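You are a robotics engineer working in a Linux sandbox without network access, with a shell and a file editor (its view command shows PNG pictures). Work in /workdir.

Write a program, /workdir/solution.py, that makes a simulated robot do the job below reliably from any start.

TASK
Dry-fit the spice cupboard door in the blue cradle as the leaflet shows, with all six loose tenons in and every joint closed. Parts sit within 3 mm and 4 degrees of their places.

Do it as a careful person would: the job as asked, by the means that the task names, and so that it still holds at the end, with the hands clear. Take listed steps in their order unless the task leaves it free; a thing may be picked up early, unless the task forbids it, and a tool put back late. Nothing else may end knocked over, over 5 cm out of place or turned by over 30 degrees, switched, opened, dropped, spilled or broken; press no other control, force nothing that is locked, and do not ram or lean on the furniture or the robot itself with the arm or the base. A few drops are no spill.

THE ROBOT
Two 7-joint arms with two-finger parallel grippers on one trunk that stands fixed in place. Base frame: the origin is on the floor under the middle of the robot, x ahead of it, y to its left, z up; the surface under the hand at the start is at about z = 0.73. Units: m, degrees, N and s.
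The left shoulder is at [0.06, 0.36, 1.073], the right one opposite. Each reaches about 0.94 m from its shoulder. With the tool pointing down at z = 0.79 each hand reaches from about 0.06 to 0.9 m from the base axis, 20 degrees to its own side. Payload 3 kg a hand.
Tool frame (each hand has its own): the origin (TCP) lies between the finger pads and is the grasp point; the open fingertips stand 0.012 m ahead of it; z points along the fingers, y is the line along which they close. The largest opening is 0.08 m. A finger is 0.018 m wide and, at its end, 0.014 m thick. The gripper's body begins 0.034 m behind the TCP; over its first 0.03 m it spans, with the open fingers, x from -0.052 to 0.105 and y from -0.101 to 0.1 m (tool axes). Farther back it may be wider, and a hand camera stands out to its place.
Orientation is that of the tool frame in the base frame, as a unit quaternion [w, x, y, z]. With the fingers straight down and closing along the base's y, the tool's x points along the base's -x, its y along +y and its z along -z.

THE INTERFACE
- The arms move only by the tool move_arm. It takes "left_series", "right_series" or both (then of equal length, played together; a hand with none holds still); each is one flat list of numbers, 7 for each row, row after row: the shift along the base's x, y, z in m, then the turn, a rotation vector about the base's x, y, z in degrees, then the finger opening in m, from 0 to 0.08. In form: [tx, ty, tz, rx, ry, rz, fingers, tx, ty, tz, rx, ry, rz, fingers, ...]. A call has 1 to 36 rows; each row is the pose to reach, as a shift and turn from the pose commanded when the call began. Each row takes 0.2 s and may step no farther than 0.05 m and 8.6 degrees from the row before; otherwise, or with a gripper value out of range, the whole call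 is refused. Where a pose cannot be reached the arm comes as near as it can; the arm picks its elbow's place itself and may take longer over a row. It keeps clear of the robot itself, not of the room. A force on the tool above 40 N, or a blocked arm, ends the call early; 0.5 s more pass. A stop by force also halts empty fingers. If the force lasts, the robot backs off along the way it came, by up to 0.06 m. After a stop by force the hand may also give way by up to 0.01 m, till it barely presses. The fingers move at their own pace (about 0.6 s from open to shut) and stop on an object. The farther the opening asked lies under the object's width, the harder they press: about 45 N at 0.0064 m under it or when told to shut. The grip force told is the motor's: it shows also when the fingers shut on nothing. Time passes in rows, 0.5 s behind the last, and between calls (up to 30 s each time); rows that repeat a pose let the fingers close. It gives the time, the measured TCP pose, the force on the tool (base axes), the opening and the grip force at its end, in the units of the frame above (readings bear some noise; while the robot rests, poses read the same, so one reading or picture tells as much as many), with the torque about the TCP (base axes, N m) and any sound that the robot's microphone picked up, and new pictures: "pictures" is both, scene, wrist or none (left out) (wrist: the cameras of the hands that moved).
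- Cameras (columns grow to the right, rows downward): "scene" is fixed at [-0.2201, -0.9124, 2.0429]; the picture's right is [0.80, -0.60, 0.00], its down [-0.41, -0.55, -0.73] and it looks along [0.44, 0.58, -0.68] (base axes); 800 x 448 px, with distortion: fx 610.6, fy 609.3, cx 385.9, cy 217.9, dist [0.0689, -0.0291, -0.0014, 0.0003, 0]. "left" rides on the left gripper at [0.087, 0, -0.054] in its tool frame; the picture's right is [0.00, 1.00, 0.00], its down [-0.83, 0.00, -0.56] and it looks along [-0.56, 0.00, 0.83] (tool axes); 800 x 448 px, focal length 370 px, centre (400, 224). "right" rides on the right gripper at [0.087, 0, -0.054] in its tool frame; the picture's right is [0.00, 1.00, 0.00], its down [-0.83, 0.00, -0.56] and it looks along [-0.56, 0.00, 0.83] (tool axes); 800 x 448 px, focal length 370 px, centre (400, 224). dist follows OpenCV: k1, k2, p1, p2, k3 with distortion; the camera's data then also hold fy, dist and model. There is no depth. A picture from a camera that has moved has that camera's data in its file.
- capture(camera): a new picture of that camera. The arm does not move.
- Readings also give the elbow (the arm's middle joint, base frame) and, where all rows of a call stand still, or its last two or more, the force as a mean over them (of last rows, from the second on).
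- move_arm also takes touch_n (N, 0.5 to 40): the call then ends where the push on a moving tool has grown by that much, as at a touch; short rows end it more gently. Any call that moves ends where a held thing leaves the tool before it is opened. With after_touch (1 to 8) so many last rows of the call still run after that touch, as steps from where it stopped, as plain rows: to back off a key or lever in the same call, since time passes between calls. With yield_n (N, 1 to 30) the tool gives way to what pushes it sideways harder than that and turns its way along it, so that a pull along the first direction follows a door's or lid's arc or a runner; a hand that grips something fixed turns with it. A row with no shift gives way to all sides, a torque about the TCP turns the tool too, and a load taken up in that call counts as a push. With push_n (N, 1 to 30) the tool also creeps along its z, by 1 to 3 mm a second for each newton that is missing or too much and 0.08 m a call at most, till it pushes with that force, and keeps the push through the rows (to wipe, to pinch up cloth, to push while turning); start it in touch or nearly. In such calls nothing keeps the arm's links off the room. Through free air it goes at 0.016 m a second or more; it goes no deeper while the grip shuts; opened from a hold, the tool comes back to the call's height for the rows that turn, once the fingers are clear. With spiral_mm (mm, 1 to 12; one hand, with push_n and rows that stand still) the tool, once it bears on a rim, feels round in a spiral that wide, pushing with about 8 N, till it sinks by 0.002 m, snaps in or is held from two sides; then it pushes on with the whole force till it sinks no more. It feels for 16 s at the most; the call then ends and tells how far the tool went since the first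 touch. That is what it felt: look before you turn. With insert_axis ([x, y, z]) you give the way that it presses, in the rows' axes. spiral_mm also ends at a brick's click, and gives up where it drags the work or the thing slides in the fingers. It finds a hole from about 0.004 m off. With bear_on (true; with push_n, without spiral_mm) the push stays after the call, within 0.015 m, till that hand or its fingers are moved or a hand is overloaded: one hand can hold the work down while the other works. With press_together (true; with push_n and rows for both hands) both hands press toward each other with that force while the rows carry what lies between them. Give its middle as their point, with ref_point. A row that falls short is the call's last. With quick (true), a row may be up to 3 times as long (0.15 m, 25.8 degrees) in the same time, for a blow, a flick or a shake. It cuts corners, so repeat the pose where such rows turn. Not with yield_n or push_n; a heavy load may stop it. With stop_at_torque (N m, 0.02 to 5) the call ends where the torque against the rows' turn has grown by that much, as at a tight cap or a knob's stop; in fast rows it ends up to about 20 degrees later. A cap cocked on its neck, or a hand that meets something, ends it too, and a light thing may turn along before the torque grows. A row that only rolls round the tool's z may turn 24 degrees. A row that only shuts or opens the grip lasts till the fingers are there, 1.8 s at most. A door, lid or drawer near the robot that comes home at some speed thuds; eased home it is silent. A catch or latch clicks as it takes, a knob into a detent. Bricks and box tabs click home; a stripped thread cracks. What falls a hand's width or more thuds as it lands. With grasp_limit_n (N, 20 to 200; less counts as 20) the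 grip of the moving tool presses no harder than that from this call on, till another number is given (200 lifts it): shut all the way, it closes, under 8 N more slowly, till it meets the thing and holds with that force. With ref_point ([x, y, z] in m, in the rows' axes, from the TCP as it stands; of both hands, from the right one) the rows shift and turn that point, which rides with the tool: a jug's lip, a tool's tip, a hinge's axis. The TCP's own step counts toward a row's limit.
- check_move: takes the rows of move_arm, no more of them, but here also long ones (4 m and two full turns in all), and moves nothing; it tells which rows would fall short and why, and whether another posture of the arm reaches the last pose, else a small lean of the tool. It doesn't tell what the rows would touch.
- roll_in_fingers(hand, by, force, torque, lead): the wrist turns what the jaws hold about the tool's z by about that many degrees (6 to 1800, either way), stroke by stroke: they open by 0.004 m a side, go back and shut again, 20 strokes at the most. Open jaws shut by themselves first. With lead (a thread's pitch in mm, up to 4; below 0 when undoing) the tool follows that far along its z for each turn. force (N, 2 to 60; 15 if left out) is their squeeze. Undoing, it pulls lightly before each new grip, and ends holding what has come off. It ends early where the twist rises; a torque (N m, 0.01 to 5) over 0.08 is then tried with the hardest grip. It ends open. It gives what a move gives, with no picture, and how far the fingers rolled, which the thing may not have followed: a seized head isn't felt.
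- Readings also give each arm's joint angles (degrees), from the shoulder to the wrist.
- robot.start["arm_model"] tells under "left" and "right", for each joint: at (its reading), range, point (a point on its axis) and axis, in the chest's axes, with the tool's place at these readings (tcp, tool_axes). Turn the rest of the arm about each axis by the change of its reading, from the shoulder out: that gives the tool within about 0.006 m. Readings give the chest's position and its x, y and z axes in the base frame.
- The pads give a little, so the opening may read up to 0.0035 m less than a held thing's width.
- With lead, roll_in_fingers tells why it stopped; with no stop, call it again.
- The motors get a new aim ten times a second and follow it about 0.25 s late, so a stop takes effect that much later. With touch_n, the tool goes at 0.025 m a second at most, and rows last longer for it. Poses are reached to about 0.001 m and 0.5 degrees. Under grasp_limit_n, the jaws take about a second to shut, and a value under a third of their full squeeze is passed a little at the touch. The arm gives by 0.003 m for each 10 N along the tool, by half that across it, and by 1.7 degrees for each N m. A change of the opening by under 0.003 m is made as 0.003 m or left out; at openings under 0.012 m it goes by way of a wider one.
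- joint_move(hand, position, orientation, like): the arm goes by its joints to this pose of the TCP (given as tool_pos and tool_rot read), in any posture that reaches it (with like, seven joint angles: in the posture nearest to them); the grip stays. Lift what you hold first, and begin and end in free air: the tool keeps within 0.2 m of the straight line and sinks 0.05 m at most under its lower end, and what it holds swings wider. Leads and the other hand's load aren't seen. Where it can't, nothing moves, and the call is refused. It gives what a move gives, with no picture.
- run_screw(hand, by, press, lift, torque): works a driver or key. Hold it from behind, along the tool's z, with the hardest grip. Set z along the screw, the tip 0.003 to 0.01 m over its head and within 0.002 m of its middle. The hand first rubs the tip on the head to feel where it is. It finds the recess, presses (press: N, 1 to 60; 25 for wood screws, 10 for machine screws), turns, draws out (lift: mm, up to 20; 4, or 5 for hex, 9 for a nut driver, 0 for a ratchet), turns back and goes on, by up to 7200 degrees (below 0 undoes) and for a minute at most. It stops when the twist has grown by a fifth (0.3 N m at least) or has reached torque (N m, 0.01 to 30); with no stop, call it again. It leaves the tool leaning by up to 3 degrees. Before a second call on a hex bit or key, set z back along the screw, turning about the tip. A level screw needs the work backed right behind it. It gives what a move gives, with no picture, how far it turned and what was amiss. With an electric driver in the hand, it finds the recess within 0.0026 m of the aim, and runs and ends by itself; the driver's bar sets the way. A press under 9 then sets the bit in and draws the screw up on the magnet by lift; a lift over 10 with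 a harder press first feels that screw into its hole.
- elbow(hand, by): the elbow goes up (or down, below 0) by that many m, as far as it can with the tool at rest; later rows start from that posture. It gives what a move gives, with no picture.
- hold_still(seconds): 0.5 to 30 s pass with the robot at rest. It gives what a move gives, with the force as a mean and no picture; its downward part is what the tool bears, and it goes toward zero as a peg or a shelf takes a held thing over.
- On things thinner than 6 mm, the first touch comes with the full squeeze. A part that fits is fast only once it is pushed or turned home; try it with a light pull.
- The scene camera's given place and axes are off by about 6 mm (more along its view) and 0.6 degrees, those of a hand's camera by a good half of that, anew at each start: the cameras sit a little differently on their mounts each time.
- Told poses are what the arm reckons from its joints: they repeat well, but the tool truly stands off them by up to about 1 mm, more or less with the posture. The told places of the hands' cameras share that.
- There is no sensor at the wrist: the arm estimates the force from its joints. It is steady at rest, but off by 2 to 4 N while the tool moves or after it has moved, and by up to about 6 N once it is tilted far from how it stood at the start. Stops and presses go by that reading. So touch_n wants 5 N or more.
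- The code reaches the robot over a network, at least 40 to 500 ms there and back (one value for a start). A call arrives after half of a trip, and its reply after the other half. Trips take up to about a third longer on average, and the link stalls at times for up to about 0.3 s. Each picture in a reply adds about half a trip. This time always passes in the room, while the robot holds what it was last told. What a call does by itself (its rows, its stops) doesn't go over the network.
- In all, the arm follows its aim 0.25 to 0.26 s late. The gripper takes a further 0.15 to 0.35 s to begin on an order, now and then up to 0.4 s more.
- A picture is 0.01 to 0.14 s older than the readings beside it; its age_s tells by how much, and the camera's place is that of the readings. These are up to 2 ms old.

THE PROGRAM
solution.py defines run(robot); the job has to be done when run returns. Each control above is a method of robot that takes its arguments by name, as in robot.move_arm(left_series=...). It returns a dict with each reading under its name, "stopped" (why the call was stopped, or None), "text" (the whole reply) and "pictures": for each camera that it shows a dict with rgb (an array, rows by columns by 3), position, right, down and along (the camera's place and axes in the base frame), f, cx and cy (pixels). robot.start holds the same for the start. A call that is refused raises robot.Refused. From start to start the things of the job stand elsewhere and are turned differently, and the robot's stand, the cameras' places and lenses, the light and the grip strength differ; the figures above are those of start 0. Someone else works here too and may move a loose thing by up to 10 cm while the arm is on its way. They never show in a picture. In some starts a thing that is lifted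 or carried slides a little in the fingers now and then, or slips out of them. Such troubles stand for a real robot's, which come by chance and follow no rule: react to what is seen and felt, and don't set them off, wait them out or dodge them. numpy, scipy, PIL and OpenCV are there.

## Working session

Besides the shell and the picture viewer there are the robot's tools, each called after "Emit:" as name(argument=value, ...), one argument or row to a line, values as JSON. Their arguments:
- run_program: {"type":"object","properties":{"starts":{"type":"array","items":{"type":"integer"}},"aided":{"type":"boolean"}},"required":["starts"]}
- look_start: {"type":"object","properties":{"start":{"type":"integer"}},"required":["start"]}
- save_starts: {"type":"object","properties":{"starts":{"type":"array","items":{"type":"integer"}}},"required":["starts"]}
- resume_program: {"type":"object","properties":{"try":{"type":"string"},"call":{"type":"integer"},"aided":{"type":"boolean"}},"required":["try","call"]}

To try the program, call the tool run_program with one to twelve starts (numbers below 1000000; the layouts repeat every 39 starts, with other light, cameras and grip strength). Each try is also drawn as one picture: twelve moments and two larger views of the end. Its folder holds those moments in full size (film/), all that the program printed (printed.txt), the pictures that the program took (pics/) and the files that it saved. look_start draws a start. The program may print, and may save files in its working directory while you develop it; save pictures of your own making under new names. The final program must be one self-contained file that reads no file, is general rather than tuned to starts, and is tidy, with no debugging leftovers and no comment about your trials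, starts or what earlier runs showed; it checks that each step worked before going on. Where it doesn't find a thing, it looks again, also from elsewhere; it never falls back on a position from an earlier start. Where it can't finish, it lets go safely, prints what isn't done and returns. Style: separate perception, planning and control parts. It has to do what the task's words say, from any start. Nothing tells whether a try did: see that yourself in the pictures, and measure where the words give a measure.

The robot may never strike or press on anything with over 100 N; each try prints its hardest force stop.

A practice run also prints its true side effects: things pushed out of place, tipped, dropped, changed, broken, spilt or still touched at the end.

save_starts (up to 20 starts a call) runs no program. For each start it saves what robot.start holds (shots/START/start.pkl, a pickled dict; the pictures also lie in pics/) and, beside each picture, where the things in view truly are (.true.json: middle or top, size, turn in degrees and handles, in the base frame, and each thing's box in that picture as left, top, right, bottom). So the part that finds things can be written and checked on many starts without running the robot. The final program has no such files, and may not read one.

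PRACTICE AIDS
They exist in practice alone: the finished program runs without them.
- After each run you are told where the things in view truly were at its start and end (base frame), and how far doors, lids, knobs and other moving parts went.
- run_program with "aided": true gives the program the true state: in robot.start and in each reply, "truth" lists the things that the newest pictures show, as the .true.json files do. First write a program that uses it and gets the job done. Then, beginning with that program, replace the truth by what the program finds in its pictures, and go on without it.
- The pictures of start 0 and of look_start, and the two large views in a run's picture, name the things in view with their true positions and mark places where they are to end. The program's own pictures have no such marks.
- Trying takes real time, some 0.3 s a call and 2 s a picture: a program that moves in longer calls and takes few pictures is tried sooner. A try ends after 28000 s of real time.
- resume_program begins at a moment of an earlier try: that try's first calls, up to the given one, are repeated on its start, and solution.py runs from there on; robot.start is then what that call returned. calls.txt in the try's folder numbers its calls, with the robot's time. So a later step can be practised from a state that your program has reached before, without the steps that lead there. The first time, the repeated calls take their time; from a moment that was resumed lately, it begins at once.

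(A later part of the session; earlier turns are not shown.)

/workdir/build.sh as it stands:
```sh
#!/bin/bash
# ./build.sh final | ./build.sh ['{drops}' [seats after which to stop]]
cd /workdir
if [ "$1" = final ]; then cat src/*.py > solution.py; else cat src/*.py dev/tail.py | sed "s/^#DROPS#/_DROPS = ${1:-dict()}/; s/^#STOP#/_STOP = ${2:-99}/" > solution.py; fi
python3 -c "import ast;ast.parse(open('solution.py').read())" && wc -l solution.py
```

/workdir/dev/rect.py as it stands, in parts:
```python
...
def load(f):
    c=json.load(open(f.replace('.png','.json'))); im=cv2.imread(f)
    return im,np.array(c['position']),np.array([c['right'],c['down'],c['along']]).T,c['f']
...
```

```bash
cd /workdir && cat src/f_arm.py src/d_scene.py
```

```text
# =============================================================================
# Control
# =============================================================================

class Mishap(Exception):
    """Something went otherwise than planned; the step is looked at and tried anew."""


class OutOfReach(Mishap):
    """A hand stays short of its goal although nothing holds it back."""


class Impasse(Exception):
    """The job can't be finished."""


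SOFTEST, STIFFEST = 1260, 3300
"""Newtons per metre that the aim lies under a tool which bears on something; it depends on the arm's posture."""
SPLAY = 0.22
"""How far such a tool is driven away from the shoulder, for each length that it gives way upward."""
PARKING_POSTURE = [-26.0, -46.0, 0.0, 152.0, 0.0, 74.0, -71.0]
"""Joint angles, with the elbow up, for the parking pose of either arm."""


def eased(strides):
    """Fractions of a way that is so many full strides long, with short steps at both ends."""
    count = int(np.ceil(strides)) + (2 if strides > 0.4 else 0)
    ramp = np.minimum(np.arange(count), np.arange(count)[::-1]) if count else np.zeros(1)
    steps = np.minimum((ramp + 1) / 3, 1)
    return np.cumsum(steps) / steps.sum()


class Arm:
    """Moves one arm to poses in the kit frame.

    `aim` is the pose last commanded, in the base frame; `frame` maps kit poses to such poses.
    """

    def __init__(self, robot, hand):
        self.robot, self.hand = robot, hand
        self.reading = robot.start
        self.reach = Reach(robot.start, hand)
        self.calibration = Calibration(self.told.inv @ camera_pose(robot.start["pictures"][hand]))
        self.aim, self.frame = self.told, self.calibration.kit
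        self.opening, self.least_gap = FULLY_OPEN, -np.inf
        self.parked = False

    @property
    def told(self):
        w, *xyz = self.reading[self.hand + "_tool_rot"]
        return Pose(self.reading[self.hand + "_tool_pos"], Rotation.from_quat([*xyz, w]).as_matrix())

    @property
    def tool(self):
        return self.frame.inv @ self.told

    @property
    def gap(self):
        return self.reading[self.hand + "_finger_gap"]

    @property
    def force(self):
        return np.array(self.reading[self.hand + "_contact_force"])

    @property
    def is_twisted(self):
        return abs(self.reading[self.hand + "_joint angles"][2]) > 40

    def play(self, poses, **options):
        """Command a row for each of these base-frame poses."""
        self.parked = False
        for first in range(0, len(poses), 24):
            rows = poses[first:first + 24]
            series = [float(value) for pose in rows
                      for value in (*(pose.t - self.aim.t), *rotvec_of(pose.R @ self.aim.R.T) / DEG, self.opening)]
            try:
                self.reading = self.robot.move_arm(**{self.hand + "_series": series}, **options)
            except self.robot.Refused as refusal:
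                raise Mishap(f"the {self.hand} arm refused a move: {refusal}") from refusal
            self.aim = self.told if self.reading["stopped"] else rows[-1]
            if self.reading["stopped"]:
                raise Mishap(f"the {self.hand} arm was stopped: {self.reading['stopped']}")
            if self.gap < self.least_gap:
                raise Mishap(f"the {self.hand} hand has lost what it held")

    def rows(self, goals, stride):
        """Rows that lead by way of these poses, easing in and out of each."""
        corners, rows = [self.aim] + [self.frame @ goal for goal in goals], []
        for start, end in zip(corners, corners[1:]):
            turned = np.abs(self.reach.angles(end) - self.reach.angles(start)).sum()
            strides = max(np.linalg.norm(end.t - start.t) / stride, turned / 7)
            if strides > 0.05 or end is corners[-1]:
                rows += self.reach.line(start, end, eased(strides))
        return rows

    def move(self, *goals, stride=0.02):
        """Go through free air by way of these poses, and make sure that the last is reached."""
        for _ in range(2):
            self.play(self.rows(goals, stride))
            error = self.aim.step_to(self.told)
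            if np.all(np.abs(error) < spread(2, 1.5)):
                self.aim = self.aim.nudged(0.3 * error)
                return
            self.aim, goals = self.told, goals[-1:]
            if np.linalg.norm(self.force) > 9:
                raise Mishap(f"the {self.hand} hand has met something")
        raise OutOfReach(f"the {self.hand} hand doesn't get to its place")

    def push(self, pose, *levels, contact=-np.inf):
        """Aim at these heights above a pose, one after the other, whether or not the tool can follow.

        `contact` is the height at which it is expected to bear on something. Returns the height at which it ends.
        """
        goal, rows = self.frame @ pose, []
        inward = unit((self.reach.shoulder - goal.t) * (1, 1, 0))
        at = (self.frame.inv @ self.aim).t[2] - pose.t[2]
        for level in levels:
            count = int(np.ceil(abs(level - at) / (0.005 if level < at else 0.012))) or 1
            rows += [goal.shifted(Z * height + inward * SPLAY * max(contact - height, 0))
                     for height in np.linspace(at, level, count + 1)[1:]]
            at = level
        self.play(rows)
        return self.tool.t[2] - pose.t[2]

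    def bear_down(self, pose, force, enough=-0.004):
        """Lower the tool to a pose and on, till it presses with a force or is low enough; then ease off.

        The aim is set against any sideways drift. Returns the tool's height above the pose.
        """
        idle, level, height, drift = self.force[2], -0.003, 0.001, np.zeros(3)
        for _ in range(10):
            height = self.push(pose.shifted(-drift), level, contact=height)
            drift = np.clip(drift + 0.6 * (self.tool.t - pose.t) * (1, 1, 0), -2 * MM, 2 * MM)
            missing = force - max(self.force[2] - idle, (height - level) * SOFTEST)
            if missing < 3 or height < enough:
                break
            level -= missing / STIFFEST
        self.push(pose, height - 0.5 * MM, contact=height)
        return height

    def grip(self, opening):
        self.opening, self.least_gap = opening, -np.inf
        self.play([self.aim])

    def hold(self, width):
        """Shut the fingers and tell whether a thing of that width is between them; if so, watch that it stays."""
        self.grip(0)
        held = self.gap > width - 0.004
        self.least_gap = width - 0.004 if held else -np.inf
        return held

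    def look(self):
        self.play([self.aim], pictures="wrist")
        return View(self.reading["pictures"][self.hand], self.hand, self.told, self.gap, self.calibration)

    def back_off(self):
        """Let go of whatever is between the fingers, and draw back."""
        self.grip(max(self.opening, min(self.gap + 0.012, FULLY_OPEN)))
        if self.tool.t[2] < 0.33:
            with suppress(OutOfReach):
                self.move(self.tool @ Pose(-Z * 0.06))

    def put_down(self):
        """Go straight down till the load touches something, and leave it there."""
        with suppress(Mishap):
            self.play(self.rows([self.tool.shifted(-Z * self.tool.t[2])], 0.02), touch_n=7)
        self.back_off()

    def park(self):
        if not self.parked:
            self.frame = self.calibration.kit
            with suppress(OutOfReach):
                self.move(self.tool.shifted(Z * max(0.3 - self.tool.t[2], 0)),
                          self.frame.inv @ parking_pose(self.hand), stride=0.048)
            if self.is_twisted:
                self.untwist()
            self.parked = True

    def untwist(self):
        """Take up the usual posture at the parking pose; steep hand poses leave the elbow swung aside."""
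        pose = parking_pose(self.hand)
        *xyz, w = Rotation.from_matrix(pose.R).as_quat().tolist()
        with suppress(self.robot.Refused):
            self.reading = self.robot.joint_move(hand=self.hand, position=pose.t.tolist(), orientation=[w, *xyz],
                                                 like=PARKING_POSTURE)
            self.aim = self.told


STANDING = spread((2, 2, 0.2), (0.1, 0.05, 2))
LYING = spread(1.5, 2)
RACKED = {"tenon": spread((0.4, 0.4, 0.1), (0.7, 0.5, 1)), "panel": spread((1, 1.5, 0.1), (1.5, 0.2, 0.5))}
SEATED = {"bottom stile": spread((1, 0.5, 0.1), (0.3, 0.02, 0.2)), "top stile": spread((1, 0.7, 0.5), (0.5, 0.2, 0.3)),
          "tenon": spread((0.4, 0.3, 0.3), (1, 1.5, 1)), "panel": spread((1.5, 0.6, 0.2), (0.3, 0.1, 0.4)),
          **dict.fromkeys(RAILS, spread((0.6, 0.5, 0.2), (0.3, 0.2, 1.2)))}
EVERYWHERE = np.array([(-0.38, -0.56, -0.008), (0.2, 0.56, 0.24)])


def agreement(view, body, others):
    """How much better than by chance a body's edges match a picture as it stands."""
    samples = Samples(view, [body], others)
    if not samples.search(3):
        return 0.0
    misses, trust = samples.match(1.0)
    return (trust * np.exp(-0.5 * (misses / (1.2 * samples.zoom)) ** 2) - 0.5).sum()


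def best_guess(view, part, guesses, others=()):
    """That pose of a part from which it can be fitted best to a view.

    The guesses are pairs of a pose and a cost for its unlikeliness, the expected one first.
    """
    trials = {Body(part.kind, pose, part.play, part.holder): cost for pose, cost in guesses}

    def merit(trial):
        return agreement(view, trial, others) - trials[trial]

    finalists = dict.fromkeys([next(iter(trials)), *sorted(trials, key=merit)[-5:]])
    for trial in finalists:
        fit_part(trial, [view], others)
    return max(finalists, key=merit).as_put


def slides(part):
    """Guesses for a held part, which may have slid down or swung in the fingers since they took it."""
    down = unit(-part.holder.tool.R[2] * (1, 0, 1))
    return [(Pose(down * slide, turn(Y, swing)) @ part.as_put, 1.5 * (slide > 0) + 0.7 * abs(swing))
            for slide in np.arange(0, GRIP_DEPTHS[part.kind], MM) for swing in (0, -2, 2, -4, 4, -7, 7, -11, 11)]


def lengthwise(part):
    """Guesses for a stile, whose place along its length shows only at its ends."""
    return [(part.pose @ Pose(X * shift * MM), 8 * (shift != 0)) for shift in sorted(range(-45, 46), key=abs)]


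def jolts(part):
    """Guesses for a part that may have shifted, or tipped about its foot, by more than its play."""
    foot = Pose(-Z * SIZES[part.kind] / 2 * (part.play is not LYING))
    draws = np.r_[np.zeros((1, 6)), np.random.default_rng(0).normal(size=(200, 6))]
    return [(part.pose @ foot.nudged(1.7 * draw * part.play) @ foot.inv, np.linalg.norm(draw)) for draw in draws]


def witness(part, views, others):
    """The weight of the evidence for a part just as it stands, its fine details included."""
    sets = [Samples(view, [part], others) for view in views]
    return sum(samples.evidence()[part].weight for samples in sets if samples.search(3, crowded_too=True))


def best_turn(kind, pose, views, others):
    """Which way round a part fits best at a pose: the weight of the evidence for that, and the turned pose."""
    poses = [pose @ half_turn for half_turn in HALF_TURNS[:1 if SYMMETRIES[kind] is HALF_TURNS else 4]]
    return max(((witness(Body(kind, turned), views, others), turned) for turned in poses), key=lambda option: option[0])


def at_rest(kind, pose):
    """The body of a part that was seen at a pose: top end up, and plumb if it stands on a floor."""
    pose = max((pose @ half_turn for half_turn in SYMMETRIES[kind]), key=lambda turned: turned.R[2, 2])
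    x, y, foot = pose.t / MM - Z * SIZES[kind] / 2 / MM
    floor = min((-BOARD_THICKNESS, 0, RACK_FLOOR), key=lambda floor: abs(foot - floor))
    if pose.lean > 3 or abs(foot - floor) > 2:
        return Body(kind, pose, LYING)
    if kind == "panel":
        return Body(kind, pose, RACKED[kind])
    return Body(kind, standing(kind, x, y, floor, pose.yaw), STANDING)


def core(kind, pose):
    """The middle of a part, or of its upper half if it stands; no other part reaches in there."""
    return Boxes((pose, bounds(kind) * 0.3 + Z * SIZES[kind] * 0.3 * pose.R[2, 2]))


def has_room(part, others):
    return core(part.kind, part.pose).clearance(Boxes(*[(other.place, bounds(other.kind)) for other in others])) > 0


class Scene:
    """The kit and its parts as last seen, and the kinds of the parts whose place isn't known.

    While lost parts are searched for, their `ghosts` stay where they were last.
    """

    def __init__(self):
        self.kit = Body("kit", Pose())
        self.parts = [Body(kind, pose, RACKED.get(kind, STANDING)) for kind, pose in RACK_PLACES]
        self.missing = ["end rail", "end rail", "twin rail"]
        self.leaflet = Body("leaflet", upright(BOARD_X[1] * MM + 0.012, 0.13, -BOARD_THICKNESS * MM) @ LEAFLET_LEAN)
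        self.ghosts, self.first_maps = [], []
        self.last_seen = np.array([-0.15, 0.3, 0])

    def calibrate(self, views):
        """Settle one arm's calibration on its survey views; returns the evidence for the kit."""
        both = [self.kit, Body("fingertips", Pose(), holder=views[0])]
        for bodies, blur in (([self.kit], 6), (both, 6), (both, 2.5)):
            views[0].calibration.doubt()
            evidence = Evidence()
            for view in views:
                view.arm_error, view.doubt = Pose(), ARM_ERROR
                evidence += fit_view(view, bodies, (), self.parts, calibrate=True, blur=blur)[self.kit]
        for view in views:
            view.arm_error, view.doubt = Pose(), ARM_ERROR
            self.locate(view)
        return evidence

    def locate(self, view):
        """Work out from the kit alone where a view was taken; from more guesses while that fits badly."""
        expected, doubt, hiding, fits = view.arm_error, view.doubt, self.parts + self.other_hand(view), []
        for shift in [np.zeros(3)] * 2 + [axis * side * MM for axis in np.eye(3) for side in (3, -3)]:
            view.arm_error, view.doubt = expected.shifted(shift), ARM_ERROR * 2 if fits else doubt
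            evidence = fit_view(view, [self.kit], (), hiding, blur=5 if fits else 2.5)[self.kit]
            unlikeliness = 15 * bool(fits) + np.sum((view.arm_error.t / ARM_ERROR[:3]) ** 2)
            fits.append((evidence.weight - unlikeliness, evidence.share, view.arm_error, view.doubt))
            if evidence.share > 0.72 or evidence.points < 60:
                break
        _, share, view.arm_error, fitted_doubt = max(fits, key=lambda fit: fit[0])
        if share > 0.65:
            view.calibration.errors.append((view.told, view.arm_error, fitted_doubt))
        view.doubt = doubt

    def observe(self, view):
        """Fit the whole scene to a view; returns the evidence for each body.

        A panel in the camera's own hand shows only its narrow edge, which tells too little.
        """
        edge_on = [part for part in self.parts if part.kind == "panel" and view.carries(part)]
        loose, hand = [part for part in self.parts if part not in edge_on], self.other_hand(view)
        for part in filter(view.carries, loose):
            part.pose, part.doubt = self.caught_slide(part, view), part.play
        self.locate(view)
        for part in loose:
            if part.holder and not view.carries(part):
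                part.pose, part.doubt = best_guess(view, part, slides(part), hand), part.play
                if "stile" in part.kind:
                    fit_part(part, [view], hand)
                    part.pose = best_guess(view, part, lengthwise(part), hand)
        return fit_view(view, [self.kit, *loose], loose, edge_on + hand)

    def other_hand(self, view):
        """The hand that a view doesn't belong to, in a list, if it holds a part."""
        return [hand_of(part.holder) for part in self.parts if part.holder and not view.carries(part)]

    def around(self, part):
        return [self.kit] + [other for other in self.parts if other is not part]

    def weigh(self, part, views, blur=2.5):
        """Fit one part alone to some views; returns the evidence for it."""
        return fit_part(part, views, self.around(part), blur)

    def align(self, stile, views):
        """Fit a stile to some views although it may be well off along its length; returns the evidence for it."""
        others = self.around(stile)
        self.weigh(stile, views)
        stile.pose, _ = max(lengthwise(stile), key=lambda guess: sum(
            agreement(view, Body(stile.kind, guess[0]), others) for view in views) - guess[1])
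        return self.weigh(stile, views)

    def catch(self, part, view):
        """Find a part in one view although it may be well off; returns the evidence for it."""
        others = self.around(part) + self.other_hand(view)
        part.pose = best_guess(view, part, jolts(part), others)
        return fit_part(part, [view], others)

    def caught_slide(self, part, view):
        """The pose of a part in the hand whose view this is."""
        part.pose = best_guess(view, part, slides(part))
        fit_part(part, [view])
        return part.pose

    def has_gone(self, part, views):
        return fit_part(Body(part.kind, part.pose, LYING), views, self.around(part), 4).denies

    def is_mistaken(self, rail, view):
        """Whether a view shows a rail's grooves to be otherwise than thought."""
        others = self.around(rail)
        return witness(rail, [view], others) < max(best_turn(kind, rail.place, [view], others)[0] for kind in RAILS) - 3

    def lose(self, part):
        self.parts.remove(part)
        self.missing.append(part.kind)
        self.ghosts.append(Body(part.kind, part.place, LYING))
        self.last_seen = part.place.t * (1, 1, not part.holder)
        part.holder = None

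    def edge_maps(self, views):
        return [EdgeMap(view, [self.kit, *self.parts], [self.leaflet, Body("label", Pose())]) for view in views]

    def search(self, views, region=EVERYWHERE, places=()):
        """Look in a region of the views for the missing parts, and return those found.

        `places` adds pairs of a kind and a likely pose.
        """
        known = len(self.parts)
        places = [*places, *RACK_PLACES, *((ghost.kind, ghost.pose) for ghost in self.ghosts)]
        for family in (("bottom stile",), ("top stile",), ("panel",), RAILS, ("tenon",)):
            wanted, shape = [kind for kind in self.missing if kind in family], family[-1]
            if wanted:
                guesses = standing_places(shape, views, region, len(wanted) + 2)
                guesses += likely_poses(shape, self.edge_maps(views), self.first_maps, region)[:len(wanted) + 3]
                guesses += [pose for kind, pose in places if kind in family]
                self.identify(wanted, self.traces(family, guesses, views)[:len(wanted)], views)
        self.first_maps = self.first_maps or self.edge_maps(views)
        return self.parts[known:]

    def traces(self, family, guesses, views):
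        """The distinct poses near these guesses at which a part of some family shows, clearest first."""
        found, taken = [], list(self.parts)
        for rough in (Body(family[0], pose, LYING) for pose in guesses):
            if has_room(rough, taken) and self.weigh(rough, views, 4).share > 0.35:
                readings = {kind: best_turn(kind, rough.pose, views, self.around(None)) for kind in family}
                kind = max(family, key=lambda kind: readings[kind][0])
                part = Body(kind, readings[kind][1], LYING)
                found.append((self.weigh(part, views), part))
        for evidence, part in sorted(found, key=lambda trace: -trace[0].weight):
            if evidence.proves and has_room(part, taken) and self.is_plausible(part, views):
                taken.append(part)
        return [part.pose for part in taken[len(self.parts):]]

    def is_plausible(self, part, views):
        """Whether a part that seems to show rests on something and matches three views, in two directions at least.

        Edges that would be there without it don't count.
        """
        others, counts = self.around(part), np.zeros((len(views), 2, 3))
        for view, count in zip(views, counts):
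            samples = Samples(view, [part], others)
            if samples.search(3):
                new = ~Samples(view, others).explains(samples.pixels, samples.normals)
                count[:] = np.array([new, new & samples.agreeing()]) @ np.abs(samples.along)
        points, agreeing = counts.sum(0)
        supports = Boxes(*[(body.place, body.shape.boxes) for body in (Body("table", Pose()), self.leaflet, *others)])
        return ((counts[:, 1].sum(1) >= 8).sum() >= 3 and (agreeing >= 6).sum() >= 2
                and np.all(agreeing > 0.55 * points - 2)
                and Boxes((part.pose, bounds(part.kind))).clearance(supports) < 4 * MM
                and part.pose(corners(part.kind))[:, 2].min() > -(BOARD_THICKNESS + 4) * MM)

    def identify(self, kinds, poses, views):
        """Share out these kinds among the things found at these poses, as suits the views best."""
        readings = [{kind: best_turn(kind, pose, views, self.around(None)) for kind in set(kinds)} for pose in poses]
        best = max(itertools.permutations(kinds, len(poses)),
                   key=lambda order: sum(reading[kind][0] for kind, reading in zip(order, readings)))
        for kind, reading in zip(best, readings):
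            part = at_rest(kind, reading[kind][1])
            self.align(part, views) if "stile" in kind else self.weigh(part, views, 1.5)
            self.missing.remove(kind)
            self.parts.append(part)
```

```bash
cd /workdir && cat dev/tail.py; ls runs | tail -30; cat > dev/calls.py <<'E'
import sys,pickle,glob
for r in sys.argv[1:]:
    d=glob.glob('/workdir/runs/'+r+'*')[0]
    try: log=pickle.load(open(d+'/log.pkl','rb'))
    except Exception as e: print(r,'no log'); continue
    print(r,[p['call'] for p in log['plans']])
E
python3 dev/calls.py 024_start226 019_start173 019_start205 019_start204 018_start157 018_start185 018_start194
```

```text
# ---- development logging ----
import pickle, time, traceback
np.set_printoptions(precision=1, suppress=True, linewidth=200)
_LOG = {"calls": [], "looks": []}
_T0 = time.time()
_NAMES = {"bottom stile": "grooved stile", "top stile": "grooved stile", "end rail": "end rail", "twin rail": "twin groove rail",
          "tenon": "loose tenon", "panel": "painted door panel"}
def _out(*a):
    with open("log.txt", "a") as f: print("%3d" % len(_LOG["calls"]), *a, file=f)
def _strip(r):
    r = dict(r); r["pictures"] = {k: {a: b for a, b in v.items() if a != "rgb"} for k, v in r.get("pictures", {}).items()}
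    return r
_SEEN = []
def _track(r):
    for t in r.get("truth", []) if r.get("pictures") else []:
        if "centre" not in t or "tilt" not in t: continue
        c = np.array(t["centre"]); same = [s for s in _SEEN if s["name"] == t["name"]]
        if not any(np.linalg.norm(c - s["centre"]) < 0.004 and abs(s["tilt"] - t["tilt"]) < 4 for s in same):
            near = min(np.linalg.norm(c - r[h + "_tool_pos"]) for h in HANDS)
            if same and len(_LOG["calls"]) and near > 0.085 and _LOG.get("origin") is not None and np.linalg.norm((c - _LOG["origin"]) * (1, 0, 0)) > 0.004:
                _out("   truth new:", t["name"], (c - _LOG["origin"]) * 1000, t["yaw"], t["tilt"])
            _SEEN.append(t)
class _Robot:
    def __init__(self, robot):
        self._r, self.start, self.Refused, self.last = robot, robot.start, robot.Refused, robot.start
        _LOG["start"] = _strip(robot.start); _track(robot.start)
    def __getattr__(self, name):
        def call(**kw):
            r = self.last = getattr(self._r, name)(**kw)
            _LOG["calls"].append((name, kw, _strip(r)))
            _track(r)
            extra = r["text"].split("chest axes")[-1].split("\n", 1)[1:] 
            extra = [l for l in (extra[0].split("\n") if extra else []) if l and "truth" not in l and not l.startswith(("pictures", "picture"))]
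            if r.get("stopped") or extra or r.get("sound"): _out("   !!", r.get("stopped"), r.get("sound"), str(extra)[:400])
            return r
        return call
def _truth(robot, kind, pose, kit, ever=False):
    T = [t for t in (_SEEN if ever else robot.last.get("truth", [])) if t["name"] == _NAMES.get(kind)]
    if not T or _LOG.get("origin") is None: return ""
    p = pose.t + _LOG["origin"]
    t = min(T, key=lambda t: np.linalg.norm(np.array(t["centre"]) - p))
    d = (p - t["centre"]) * 1000
    return "" if np.linalg.norm(d) > 120 else " err%s yaw%+.0f tilt%d" % (d, (pose.yaw - t["yaw"] + 90) % 180 - 90, t["tilt"] % 180)
def _p(pose): return (pose.t.copy(), pose.R.copy())
def _wrap(cls, name):
    def deco(f):
        old = getattr(cls, name); setattr(cls, name, lambda *a, **k: f(old, *a, **k))
    return deco
@_wrap(Arm, "look")
def _(old, arm):
    v = old(arm); v.call = len(_LOG["calls"])
    for t in arm.robot.last.get("truth", []):
        if t["name"] == "door cradle": _LOG["origin"] = np.array([*t["centre"][:2], 0.739])
    return v
@_wrap(Job, "observe")
def _(old, job, arm, *a, **k):
    parts = list(job.scene.parts); before = {p: p.pose for p in parts}
    focus = [p for p in parts if p.holder or (not p.holder and np.any(p.doubt > 0.45 * p.play) and np.linalg.norm((p.pose.t - arm.tool.t)[:2]) < 0.05)]
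    state = lambda: [(p.kind, _p(p.pose), p.play.copy(), p.holder and (p.holder.hand, _p(p.holder.tool), _p(p.as_put)), p in focus, p.doubt.copy()) for p in parts]
    rec = {"before": state(), "hand": arm.hand, "mount": _p(arm.calibration.mount), "kit": _p(arm.calibration.kit)}
    view, ev = old(job, arm, *a, **k)
    rec.update(call=view.call, after=state(), arm_error=_p(view.arm_error), evidence=[(ev[p].points, ev[p].agreeing) if p in ev else None for p in parts]); _LOG["looks"].append(rec)
    s = "look %s tcp%s arm%s kit %d/%.2f" % (arm.hand[0], view.tool.t * 1000, view.arm_error.t * 1000, ev[job.scene.kit].points, ev[job.scene.kit].share)
    for p in dict.fromkeys(focus):
        if p not in ev or not ev[p].points: continue
        pose = p.place
        moved = (p.as_put if p.holder else before[p]).step_to(p.pose) / spread(1, 1)
        s += "\n        %s%s%s %d/%.2f at%s moved%s%s" % ("SLID " if p.holder and abs(moved[2]) > 1.5 else "", "HELD " if p.holder else "", p.kind, ev[p].points, ev[p].share, pose.t * 1000, moved, _truth(arm.robot, p.kind, pose, arm.calibration.kit))
    low = ["%s(%d,%d) %d/%.2f" % (p.kind, *(p.pose.t[:2] * 1000), e.points, e.share) for p, e in ev.items() if p not in focus and e.points >= 20 and e.share < 0.5]
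    _out(s + ("\n        low: " + ", ".join(low) if low else ""))
    return view, ev
@_wrap(Scene, "calibrate")
def _(old, scene, views):
    e = old(scene, views); c = views[0].calibration
    _out("calibrated", views[0].hand, len(views), "views %d/%.2f" % (e.points, e.share), "mount", c.told_mount.step_to(c.mount) / spread(1, 1), "kit", c.kit.t * 1000, rotvec_of(c.kit.R) / DEG,
         "arm mean", np.mean([v.arm_error.t for v in views], axis=0) * 1000, "sd", np.std([v.arm_error.t for v in views], axis=0) * 1000)
    return e
@_wrap(Scene, "search")
def _(old, scene, views, *a, **k):
    n = len(scene.parts); t = time.time(); want = list(scene.missing)
    _LOG.setdefault("searches", []).append({"calls": [v.call for v in views], "errors": [_p(v.arm_error) for v in views], "parts": [(p.kind, _p(p.pose), p.play) for p in scene.parts], "missing": want, "args": a[:1], "leaflet": _p(scene.leaflet.pose)})
    found = old(scene, views, *a, **k)
    if want: _out("search", len(views), "views %.0fs" % (time.time() - t), [(p.kind, np.round(p.pose.t * 1000).tolist(), round(p.pose.yaw), round(p.pose.lean), _truth(_ROBOT[0], p.kind, p.pose, None, True)) for p in scene.parts[n:]], "missing", scene.missing)
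    return found
@_wrap(Job, "slide")
def _(old, job, arm, d):
    _out("=== NOTE drag", d.part.kind, "at", d.part.pose.t * 1000, "by", d.shift * 1000, d.hand, "from", (d.part.pose @ d.start).t * 1000, "tool", Rotation.from_matrix((d.part.pose @ d.start).R @ DOWN).as_euler("ZYX", degrees=True))
    return old(job, arm, d)
@_wrap(Job, "pick")
def _(old, job, arm, t):
    e = Rotation.from_matrix((t.part.pose @ t.grasp.pose).R @ DOWN).as_euler("ZYX", degrees=True)
    _out("=== %s at %s -> %s %s by %s tool %s grasp %s open %.0f/%.0f/%.0f cost %.1f  clock %s real %.0f" % (t.part.kind, t.part.pose.t * 1000, t.seat.name, t.seat.pose.t * 1000, t.hand, e, t.grasp.pose.t * 1000, t.opening * 1000, t.grasp.span * 1000, t.grasp.width * 1000, t.cost, arm.robot.last["clock"], time.time() - _T0))
    return old(job, arm, t)
@_wrap(Job, "hand_over")
def _(old, job, arm, t):
    _out("NOTE hand over", t.part.kind, "to", t.onward.seat.name, "at", t.seat.pose.t * 1000, "axes", (t.seat.pose @ t.grasp.pose).R[:, 2], (t.seat.pose @ t.onward.grasp.pose).R[:, 2])
    return old(job, arm, t)
@_wrap(Scene, "catch")
def _(old, scene, part, view, *a):
    before = part.pose; e = old(scene, part, view, *a)
    _out("   catch", part.kind, "%d/%.2f" % (e.points, e.share), "moved", before.step_to(part.pose) / spread(1, 1), _truth(_ROBOT[0], part.kind, part.place, None)); return e
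@_wrap(Planner, "next_move")
def _(old, pl, seats, loose):
    t0 = time.time(); t = old(pl, seats, loose)
    if t is None or time.time() - t0 > 8: _out("NOTE planning %.0fs" % (time.time() - t0), "none" if t is None else "")
    _LOG.setdefault("plans", []).append({"call": len(_LOG["calls"]), "parts": [(p.kind, _p(p.pose), p.play, p in loose) for p in pl.scene.parts], "seats": [s.name for s in seats], "kits": {h: _p(c.kit) for h, c in pl.calibrations.items()}, "leaflet": _p(pl.scene.leaflet.pose)})
    return t
@_wrap(Arm, "push")
def _(old, arm, pose, *levels, **k):
    r = old(arm, pose, *levels, **k); _out("   push %.1f -> %.1f off %s F%s" % (levels[-1] * 1000, r * 1000, (arm.tool.t - pose.t)[:2] * 1000, arm.reading[arm.hand + "_contact_force"]), "at", pose.t[:2] * 1000); return r
@_wrap(Job, "press")
def _(old, job, arm, seat, *a):
    r = old(job, arm, seat, *a); _out("PRESSED", seat.name, "proud %.1f" % (r * 1000)); return r
@_wrap(Arm, "grip")
def _(old, arm, opening):
    r = old(arm, opening); _out("   grip %.0f gap %.1f force %s" % (opening * 1000, arm.gap * 1000, arm.reading[arm.hand + "_finger_force"])); return r
@_wrap(Mishap, "__init__")
def _(old, self, *a):
    _out("MISHAP", *a); old(self, *a)
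@_wrap(Impasse, "__init__")
def _(old, self, *a):
    _out("NOTE impasse", *a); old(self, *a)
@_wrap(Arm, "untwist")
def _(old, arm):
    j = np.round(arm.reading[arm.hand + "_joint angles"]); old(arm); _out("untwist", arm.hand, j, "->", np.round(arm.reading[arm.hand + "_joint angles"]), (arm.told.t - parking_pose(arm.hand).t) * 1000)
@_wrap(Job, "recover")
def _(old, job):
    t = job.part
    _out("NOTE recover", t and t.kind, "held" if t and t.holder else "", [(a.hand[0], (a.tool.t * 1000).round(), round(a.gap * 1000, 1)) for a in job.arms.values() if not a.parked], "clock", _ROBOT[0].last["clock"])
    return old(job)
_ROBOT = []
_DROPS = {}
#DROPS#
_PICKS = [0]
@_wrap(Job, "travel")
def _(old, job, arm, goal, load=None):
    if load and _DROPS:
        _PICKS[0] += 1
        key = (load.kind, sum(1 for s in job.seats if s.part))
        share = _DROPS.pop(key, None) or _DROPS.pop(key[1], None)
        if share:
            arm.frame = arm.calibration.kit
            rows = arm.rows(job.planner.way(arm.hand, arm.tool, goal, max(arm.opening, arm.gap), load), 0.035)
            share = share if share < 1 else np.random.default_rng(int(abs(_ROBOT[0].start["left_tool_pos"][0]) * 1e6) + _PICKS[0]).uniform(0.1, 0.7)
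            n = max(int(len(rows) * share), 1)
            arm.play(rows[:n]); _out("NOTE test drop", load.kind, "at", load.place.t * 1000)
            arm.grip(arm.gap + 0.012); arm.grip(0); raise Mishap("test drop")
    return old(job, arm, goal, load)
@_wrap(Job, "drop_end")
def _(old, job, arm, seat):
    _out("NOTE hanging end"); r = old(job, arm, seat); _out("NOTE dropped", r); return r
_run = run
def run(robot):
    try:
        _ROBOT.append(_Robot(robot)); _run(_ROBOT[0])
    except Exception:
        traceback.print_exc(); _out(traceback.format_exc())
    finally:
        _out("end real %.0f" % (time.time() - _T0), "clock", _ROBOT[0].last["clock"]); pickle.dump(_LOG, open("log.pkl", "wb"))
_STOP = 99
#STOP#
@_wrap(Job, "advance")
def _(old, job):
    if sum(1 for s in job.seats if s.part) >= _STOP: raise Impasse("enough for this test")
    return old(job)
019_start207
019_start208
020_start197
021_start197
022_start209
022_start210
022_start211
022_start212
022_start213
022_start214
022_start215
022_start216
022_start217
022_start218
022_start219
022_start220
023_start221
023_start222
023_start223
023_start224
023_start225
023_start226
023_start227
023_start228
023_start229
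023_start230
023_start231
023_start232
024_start226
025_start226
024_start226 [26, 50, 68, 91, 114, 130, 155, 179, 207, 231, 258, 285, 305, 331, 363, 391, 418, 444, 548]
019_start173 [26, 50, 74, 98, 123, 148, 178, 204, 234, 260, 288, 314, 341, 434]
019_start205 [26, 49, 74, 99, 124, 149, 177, 202, 228, 253, 279, 303, 328]
019_start204 [26, 50, 75, 99, 123, 151, 177, 204, 229, 254, 281, 307, 331]
018_start157 [28, 51, 67, 92, 117, 142, 171, 202, 230, 255, 281, 307, 335, 361]
018_start185 [26, 50, 76, 101, 126, 151, 181, 207, 227, 252, 288, 315, 341, 366]
018_start194 [26, 49, 74, 101, 127, 151, 178, 205, 225, 250, 276, 302, 328, 355]
```

```bash
cd /workdir && sed -n 288,442p src/e_plan.py
```

```text
    flat = Pose((*pose.t[:2], np.abs(level[2]) @ SIZES[kind] / 2), level)
    return flat if flat.t[2] < pose.t[2] and Boxes((flat.shifted(Z * MM), bounds(kind))).clearance(around) > 0 else pose


def search_pattern(count):
    """Level offsets that start at none and spread outward evenly."""
    return [turn(Z, 137.5 * rank + 40 * count) @ X * 0.6 * MM * np.sqrt(rank) for rank in range(count)]


class Seat:
    """Where a part belongs.

    `depth` is how far above its place it meets its guides, `force` how hard it may be pressed,
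    and `probe` how far past their rim it is aimed to feel whether it goes in. A part that can't
    stand by itself may wait in the `stopover` for the other hand.
    """

    def __init__(self, name, kind, pose, depth=0.0, guides=(), force=8.0, probe=0.0065):
        self.name, self.kind, self.pose = name, kind, pose
        self.depth, self.guides, self.force, self.probe = depth, guides, force, probe
        self.part, self.jammed, self.stopover = None, False, None

    def takes(self, part):
        """Whether a part stands in this seat's guides, though maybe not home."""
        rise = part.pose.t[2] - self.pose.t[2]
        return (part.kind == self.kind and rise < min(self.depth - 0.004, 0.02)
                and mismatch(part.pose, self.pose.shifted(Z * rise), self.kind, SYMMETRIES[self.kind]) < 0.004)

    def guiding_parts(self):
        """The parts that this one goes into, and those that they stand in."""
        return [part for guide in self.guides for part in (guide.part, *guide.guiding_parts())]

    def aim(self):
        """The seat's pose, shifted and turned to suit its guides as they stand."""
        if not self.guides:
            return self.pose
        meant, actual = [], []
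        for guide in self.guides:
            nearest = np.clip(guide.pose.inv(self.pose.t + Z), *bounds(guide.kind)[0])
            meant.append(guide.pose(nearest))
            actual.append(guide.part.pose(nearest))
        meant, shifts = np.array(meant), np.array(actual) - meant
        slope = np.polyfit(meant[:, 1], shifts[:, 0], 1)[0] if len(meant) > 1 else 0
        return Pose(self.pose.t + shifts.mean(0) * (1, 1, 0), turn(Z, -slope / DEG) @ self.pose.R)


def leaflet_steps():
    """The seats of the door, step by step as the leaflet has them; the panel farther from its rack goes first."""
    sides = ("left", "middle", "right")
    bottom = Seat("bottom stile", "bottom stile", standing("bottom stile", 0, 0, 12), 0.024)
    lower = [Seat(f"lower {side} tenon", "tenon", standing("tenon", 0, y, 36), 0.021, [bottom], 32)
             for side, y in zip(sides, JOINTS)]
    rails = [Seat(f"{side} rail", kind, standing(kind, 0, y, 57, yaw), 0.019, [bottom], 20)
             for side, y, kind, yaw in zip(sides, JOINTS, ("end rail", "twin rail", "end rail"), (-90, 90, 90))]
    panels = [Seat(f"{side} panel", "panel", standing("panel", 0, y / 2, 49), 0.133, pair)
              for side, y, pair in zip(sides[::2], JOINTS[::2], (rails[:2], rails[1:]))]
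    panels[0].stopover = Seat("the other opening", "panel", panels[1].pose, panels[1].depth, rails[1:])
    upper = [Seat(f"upper {side} tenon", "tenon", standing("tenon", 0, y, 161), 0.021, [rail], 32)
             for side, y, rail in zip(sides, JOINTS, rails)]
    top = Seat("top stile", "top stile", standing("top stile", 0, 0, 182), 0.019, upper, 28, 0.011)
    return [[bottom], lower, rails, panels[:1], panels[1:], upper, [top]]


class Transfer:
    """One hand takes a part to a seat; `flip` turns a symmetric part end for end on the way.

    With an `onward` transfer, the seat is the place in the air at which the other hand takes over.
    """

    def __init__(self, part, seat, hand, grasp, flip, opening, cost=0.0, onward=None):
        self.part, self.seat, self.hand, self.grasp = part, seat, hand, grasp
        self.flip, self.opening, self.cost, self.onward = flip, opening, cost, onward


class Slide:
    """One hand pushes or drags a part: the tool goes from `start`, in the part's frame, along a `shift`."""

    def __init__(self, part, hand, start, shift):
        self.part, self.hand, self.start, self.shift = part, hand, start, shift


def cheapest(choices):
    return sorted((choice for choice in choices if choice[0] < np.inf), key=lambda choice: choice[0])


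class Planner:
    """Chooses transfers and ways that are in reach and touch nothing; the more `setbacks`, the more varied."""

    def __init__(self, scene, reaches, calibrations):
        self.scene, self.reaches, self.calibrations = scene, reaches, calibrations
        self.setbacks, self.dice = 0, np.random.default_rng(0)

    def strain(self, hand, poses, rise=0.0):
        """The arm's strain at kit poses, or as far above them, whichever is worse."""
        kit = self.calibrations[hand].kit
        positions = kit(np.reshape([pose.t for pose in poses], (-1, 3)))
        axes = kit.R @ np.reshape([pose.R for pose in poses], (-1, 3, 3))
        strains = np.maximum(*[self.reaches[hand].strain(positions + Z * lift, axes) for lift in (0, rise)])
        return strains + self.dice.random(len(poses)) * self.setbacks

    def around(self, *without, roaming=0.0):
        """The obstacles, but for these parts."""
        parts = [part for part in self.scene.parts + self.scene.ghosts if part not in without and not part.holder]
        return obstacles(self.scene, parts, roaming)

    def takings(self, pose, hand, grasps):
        """The cost of taking a part at a pose with each of these grasps."""
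        return dict(zip(grasps, self.strain(hand, [pose @ grasp.approach for grasp in grasps], 0.06)))

    def deliveries(self, seat, hand, grasps):
        """The cost, grasp and flip of each way in which a hand reaches a seat from above."""
        pairs = [(grasp, flip) for grasp in grasps for flip in SYMMETRIES[seat.kind]
                 if seat.pose.R[2] @ flip(grasp.top) > 0.5]
        strains = self.strain(hand, [seat.pose @ flip @ grasp.pose for grasp, flip in pairs], seat.depth + HOVER)
        return [(strain + grasp.cost, grasp, flip) for strain, (grasp, flip) in zip(strains, pairs)]

    def direct(self, part, seat, without=(), grasps=None):
        """The cheapest single transfer of a part to a seat, or None."""
        grasps, around, choices = grasps or GRASPS[part.kind], self.around(part, *without), []
        if core(part.kind, seat.pose).clearance(around) < 0:
            return None
        for hand in HANDS:
            costs = self.takings(part.pose, hand, grasps)
            choices += [(cost + costs[grasp], hand, grasp, flip) for cost, grasp, flip in self.deliveries(seat, hand, grasps)]
        for cost, hand, grasp, flip in cheapest(choices):
            opening = grasp.opening_at(part.pose, around)
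            if opening and grasp.hand(seat.pose @ flip, grasp.release).clearance(around) > 0:
                return Transfer(part, seat, hand, grasp, flip, opening, cost)
        return None

    # ---- places to put things aside ----

    def free_spots(self, part, near, loose, top=Z):
        """Places on the board where a part can rest out of the way with that face up, nearest first."""
        around, attitude = self.around(part), np.roll(np.eye(3), 2 - np.argmax(np.abs(top)), axis=0)
        attitude = attitude if top.sum() > 0 else turn(X, 180) @ attitude
        half = np.abs(attitude) @ SIZES[part.kind] / 2
        margin = np.array([20, 20, -1] if top[2] else [26, 26, -1]) * MM
        work = np.array([other.pose.t[:2] for other in loose if other is not part]
                        + [(0, joint * MM) for joint in JOINTS])
        spots = np.array(list(itertools.product(range(-220, 101, 20), range(-420, 421, 30), [0]))) * MM
        for spot in spots[np.argsort(np.linalg.norm((spots - near)[:, :2], axis=1))]:
            if part.kind == "tenon" or np.linalg.norm(work - spot[:2], axis=1).min() > 0.1:
                for yaw in (90, -90, 0, 180)[::1 if part.kind == "end rail" or not top[2] else 2]:
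                    place = upright(*spot + Z * half, yaw)
                    if Boxes((place, np.array([[-half - margin, half + margin]]))).clearance(around) > 0:
                        yield Seat("a free spot", part.kind, place @ Pose(R=attitude))

    def resting_places(self, part, grasp, loose):
        """Where a part that is held with a grasp can be set down: in an empty rack, or else on the board."""
        others = [other for other in self.scene.parts if other is not part]
        for kind, pose in RACK_PLACES:
            if kind == part.kind and has_room(Body(kind, pose), others):
                yield Seat("its rack", kind, pose, RACK_DEPTHS[kind])
        if part.kind != "panel":
```

```bash
cd /workdir && ./build.sh && python3 dev/mkresume.py 024_start226 444 && tail -3 solution.py | cut -c1-150; sed -n '/^44[0-9] ===/,/^5[56]/p' runs/024_start226/log.txt | cut -c1-200 | head -70
```

```text
2720 solution.py
        if not l: next(s for s in job.seats if s.takes(b)).part=b
    for h,a in job.arms.items():
        c=a.calibration; c.kit=a.frame=Pose(*p["kits"][h]); c.mount=Pose(*_S["mounts"][h]); a.opening=float(np.clip(a.gap,0,0.08))
445 === top stile at [-121.3   -0.1   27.1] -> top stile [  0.    0.  204.5] by left tool [-90.  -0.  -0.] grasp [0.  0.  8.5] open 42/20/20 cost 0.0  clock 924.3 real 1137
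447 look l tcp[-120.9    0.1   80.9] arm[-0.   0.2 -0.1] kit 280/0.74
        top stile 216/1.00 at[-120.9   -0.1   27.3] moved[-0.  -0.3  0.1 -0.  -0.   0. ] err[ 0.1 -0.1  1.3] yaw-0 tilt0
449 look l tcp[-121.2    0.7   35.3] arm[0.7 0.  0.2] kit 168/0.48
        top stile 218/1.00 at[-121.    -0.1   27. ] moved[ 0.   0.1 -0.2  0.   0.  -0. ] err[-0.  -0.1  1. ] yaw-0 tilt0
        low: kit(0,0) 168/0.48
451    grip 0 gap 20.0 force 26.9
454 look l tcp[ -0.1  -0.5 258.7] arm[ 0.3  0.  -1.5] kit 402/0.97
        HELD top stile 219/1.00 at[  0.1  -0.6 249.9] moved[ 0.  -0.1 -0.1  0.  -0.1  0. ] err[ 0.1 -0.6  1.9] yaw-0 tilt0
456 look r tcp[-240.1 -168.   402.1] arm[ 0.3 -0.   0.7] kit 786/0.87
        HELD top stile 161/0.98 at[ -0.4   0.4 248.6] moved[ 1.   0.3 -1.4 -0.4  0.   0. ] err[-0.4  0.4  0.6] yaw-0 tilt0
458 look l tcp[  0.3  -1.9 238.7] arm[ 0.5  0.6 -1.1] kit 408/0.95
        HELD top stile 219/1.00 at[  0.3  -2.  229.8] moved[ 0.  -0.1 -0.2  0.  -0.2  0. ] err[ 0.3 -1.   1.8] yaw-0 tilt179
459 look r tcp[-240.1 -168.1  402. ] arm[ 0.3 -0.1  0.8] kit 787/0.86
        SLID HELD top stile 147/0.97 at[ -0.1  -1.2 228.3] moved[ 0.8  0.3 -1.7 -0.5 -0.   0.1] err[-0.1 -0.2  0.3] yaw-0 tilt179
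460    push 8.0 -> 16.8 off [1.  0.6] F[-1.1, -0.2, 13.8] at [-0.3 -1.7]
461    push 26.0 -> 25.7 off [0.2 0.1] F[-0.9, -1.0, -3.0] at [-0.3 -1.7]
462 look l tcp[ -0.3  -1.5 240.9] arm[ 0.5  0.5 -1.2] kit 406/0.95
        HELD top stile 219/1.00 at[ -0.3  -1.6 232. ] moved[ 0.  -0.2 -0.2  0.  -0.4  0. ] err[ 0.7 -0.6  2. ] yaw-0 tilt179
463 look r tcp[-240.1 -168.3  402. ] arm[ 0.4 -0.2  0.8] kit 787/0.87
        SLID HELD top stile 147/0.99 at[ -0.7  -0.7 230.5] moved[ 0.9  0.3 -1.7 -0.6 -0.2  0.1] err[0.3 0.3 0.5] yaw-0 tilt179
464    push 8.0 -> 16.8 off [ 1. -0.] F[-0.4, 1.1, 14.5] at [-0.9 -1.8]
465    push 26.0 -> 26.2 off [-0.  -0.3] F[-0.2, -1.0, -3.8] at [-0.9 -1.8]
466 look l tcp[ -0.9  -2.2 241.3] arm[ 0.4  0.5 -1.4] kit 406/0.96
        HELD top stile 219/1.00 at[ -0.8  -2.3 232.5] moved[ 0.  -0.2 -0.2  0.  -0.5  0.1] err[ 0.2 -1.3  1.5] yaw-0 tilt179
467 look r tcp[-240.1 -168.2  401.9] arm[ 0.4 -0.3  0.9] kit 786/0.87
        SLID HELD top stile 147/0.99 at[ -1.1  -1.1 230.9] moved[ 1.1  0.1 -1.8 -0.7 -0.3  0.1] err[-0.1 -0.1 -0.1] yaw-0 tilt179
468    push 8.0 -> 17.0 off [ 1.3 -0.2] F[-1.4, -0.8, 14.7] at [ 0.1 -2.6]
469    push 26.0 -> 25.9 off [-0.4 -0. ] F[0.5, -2.0, -2.9] at [ 0.1 -2.6]
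470 look l tcp[ -0.4  -2.5 240.9] arm[ 0.4  0.5 -1.4] kit 410/0.97
        HELD top stile 219/1.00 at[ -0.3  -2.6 232. ] moved[ 0.  -0.2 -0.2  0.  -0.5  0.1] err[ 0.7 -0.6  2. ] yaw-0 tilt179
471 look r tcp[-240.1 -168.2  401.9] arm[ 0.4 -0.3  0.8] kit 786/0.87
        SLID HELD top stile 158/0.97 at[ -0.4  -1.6 230.3] moved[ 1.  -0.2 -1.9 -0.6 -0.3  0.1] err[0.6 0.4 0.3] yaw-0 tilt179
472    push 8.0 -> 10.7 off [ 0.7 -0.1] F[-1.1, -2.9, 3.5] at [-0.9 -0.8]
473    push -3.0 -> 9.5 off [ 0.6 -0.9] F[0.6, -3.7, 19.7] at [-0.9 -0.8]
474    push 9.0 -> 9.9 off [-0.1 -0.4] F[1.3, -2.3, 0.5] at [-0.9 -0.8]
475    push 4.5 -> 10.5 off [-0.1 -1.9] F[0.6, -6.8, 8.7] at [-0.9  2.2]
476    push 5.5 -> 9.6 off [0.1 1.2] F[0.9, 0.1, 5.4] at [-0.9 -3.8]
477    push 4.6 -> 10.1 off [-0.8 -1.3] F[1.9, -6.5, 6.8] at [-0.9  1.2]
478    push 5.1 -> 9.5 off [-0.1  0.8] F[0.9, -0.9, 6.5] at [-0.9 -2.8]
479    push 4.5 -> 9.6 off [-0.3 -0.7] F[0.4, -5.1, 6.6] at [-0.9  0.2]
480    push -3.0 -> 9.5 off [ 0.8 -0.8] F[-1.6, -2.9, 20.4] at [-0.9 -0.8]
481    push -4.3 -> 9.4 off [-0.5 -0.1] F[0.6, -5.1, 22.2] at [-0.9 -0.8]
482    push 8.9 -> 9.5 off [-0.2  0. ] F[0.1, -2.1, 0.6] at [-0.9 -0.8]
483    push 26.0 -> 25.6 off [0.3 0.1] F[1.0, -1.4, -5.6] at [-0.9 -0.8]
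484 look l tcp[ -0.5  -0.5 240.7] arm[ 0.6  0.5 -1.3] kit 409/0.93
        HELD top stile 220/1.00 at[ -0.5  -0.6 231.6] moved[ 0.  -0.1 -0.4  0.  -4.   0. ] err[ 0.5 -1.6  1.6] yaw+1 tilt177
485 look r tcp[-240.  -168.4  401.8] arm[ 0.4 -0.4  0.6] kit 787/0.87
        SLID HELD top stile 139/0.88 at[  0.3   1.2 229.5] moved[ 1.8 -1.  -2.5 -1.  -3.6  0.3] err[ 1.3  0.2 -0.5] yaw+1 tilt177
486    push 8.0 -> 16.3 off [ 1.6 -0.2] F[0.8, -0.5, 14.0] at [-2.4 -2.9]
487    push -3.0 -> 10.8 off [1.2 0.5] F[0.9, -0.4, 23.2] at [-2.4 -2.9]
488    push 10.3 -> 11.0 off [0.1 0. ] F[1.5, -1.7, 0.8] at [-2.4 -2.9]
489    push 5.8 -> 11.0 off [-0.6 -1.3] F[1.5, -4.0, 6.2] at [-2.4  0.1]
490    push 6.0 -> 11.0 off [0.1 2.1] F[1.3, 1.9, 6.0] at [-2.4 -5.9]
491    push 6.0 -> 10.9 off [-0.7 -0.5] F[1.6, -1.4, 6.6] at [-2.4 -0.9]
492    push 5.9 -> 10.9 off [0.3 1.7] F[1.1, 1.1, 6.9] at [-2.4 -4.9]
493    push 5.9 -> 10.8 off [-0.5 -0.6] F[1.6, -2.7, 6.3] at [-2.4 -1.9]
494    push -3.0 -> 10.6 off [1.2 0.2] F[0.7, -1.2, 21.3] at [-2.4 -2.9]
495    push 10.1 -> 10.9 off [0.2 0.3] F[0.4, -1.2, 0.3] at [-2.4 -2.9]
496    push 26.0 -> 25.8 off [0.1 0.2] F[0.1, -0.8, -4.3] at [-2.4 -2.9]
497 look l tcp[ -2.4  -2.8 241.6] arm[ 0.5  0.4 -1.4] kit 382/0.96
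        SLID HELD top stile 173/1.00 at[ -2.3  -3.2 237.9] moved[-0.  -0.1  5.  -0.1 -4.  -0. ] err[ 0.7 -1.2  1.9] yaw+0 tilt179
498 look r tcp[-240.1 -168.4  401.8] arm[ 0.3 -0.1  0.8] kit 787/0.87
        SLID HELD top stile 139/0.99 at[ -1.7  -1.7 236. ] moved[ 1.5 -0.7  3.2 -0.9 -3.7  0.3] err[ 1.3  0.3 -0. ] yaw+1 tilt179
499    push 8.0 -> 16.3 off [ 0.7 -0.3] F[-0.4, -0.3, 14.0] at [-0.2 -1.7]
500    push -3.0 -> 10.5 off [ 1.5 -0.5] F[-1.1, -3.3, 23.2] at [-0.2 -1.7]
501    push 10.0 -> 10.9 off [ 0.2 -0.3] F[0.0, -1.9, 0.2] at [-0.2 -1.7]
502    push 5.5 -> 11.0 off [-0.2 -1.4] F[-0.3, -6.1, 8.1] at [-0.2  1.3]
503    push 6.0 -> 10.6 off [-0.1  1.5] F[-1.2, 1.2, 5.9] at [-0.2 -4.7]
504    push 5.6 -> 11.0 off [-0.1 -0.6] F[-0.2, -3.7, 8.6] at [-0.2  0.3]
```

Emit:
resume_program(
  try="024_start226",
  call=444,
  aided=true,
)

```text
start 226: the program ran to its end; ended at 1111 s after 107 calls; force stops 0; side effects: none; picture: runs/026_start226/film.png
truly, at the start (base frame, m): grooved stile middle [0.545, 0.11, 0.765], turned -90.0 degrees; grooved stile middle [0.615, 0.11, 0.765], turned -90.0 degrees; end rail middle [0.775, 0.37, 0.801], turned -15.0 degrees; twin groove rail middle [0.848, 0.245, 0.801], turned -109.0 degrees; end rail middle [0.57, 0.466, 0.801], turned 124.0 degrees; painted door panel middle [0.722, -0.18, 0.812], turned -90.0 degrees; painted door panel middle [0.782, -0.18, 0.812], turned -90.0 degrees; loose tenon middle [0.555, -0.135, 0.763], turned -90.0 degrees; loose tenon middle [0.555, -0.182, 0.763], turned -90.0 degrees; loose tenon middle [0.555, -0.229, 0.763], turned -90.0 degrees; loose tenon middle [0.61, -0.135, 0.763], turned -90.0 degrees; loose tenon middle [0.61, -0.182, 0.763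], turned -90.0 degrees; loose tenon middle [0.61, -0.229, 0.763], turned -90.0 degrees; door kit board middle [0.675, 0.11, 0.75], turned -90.0 degrees; door cradle middle [0.735, 0.11, 0.757], turned -90.0 degrees; cross screwdriver middle [0.93, -0.201, 0.831], turned -90.0 degrees
truly, at the end (base frame, m): grooved stile middle [0.735, 0.11, 0.773], turned -90.0 degrees; grooved stile middle [0.735, 0.11, 0.944], turned -90.0 degrees; end rail middle [0.736, 0.251, 0.858], turned -90.0 degrees; twin groove rail middle [0.735, 0.109, 0.858], turned -90.0 degrees; end rail middle [0.735, -0.032, 0.858], turned 90.0 degrees; painted door panel middle [0.735, 0.181, 0.857], turned -90.0 degrees; painted door panel middle [0.735, 0.038, 0.857], turned -90.0 degrees
truly, parts that move: way bar (green end pushed in: it drives in; red: o slides from -5 (shut) to 5 (open) mm: 5 at the start, 5 to 5 on the way, 5 at the end; electric cross screwdriver shaft turns from 0 (shut) to 360 (open) degrees: 0 at the start, 0 to 0 on the way, 0 at the end
The door is dry-fitted in the cradle.
```

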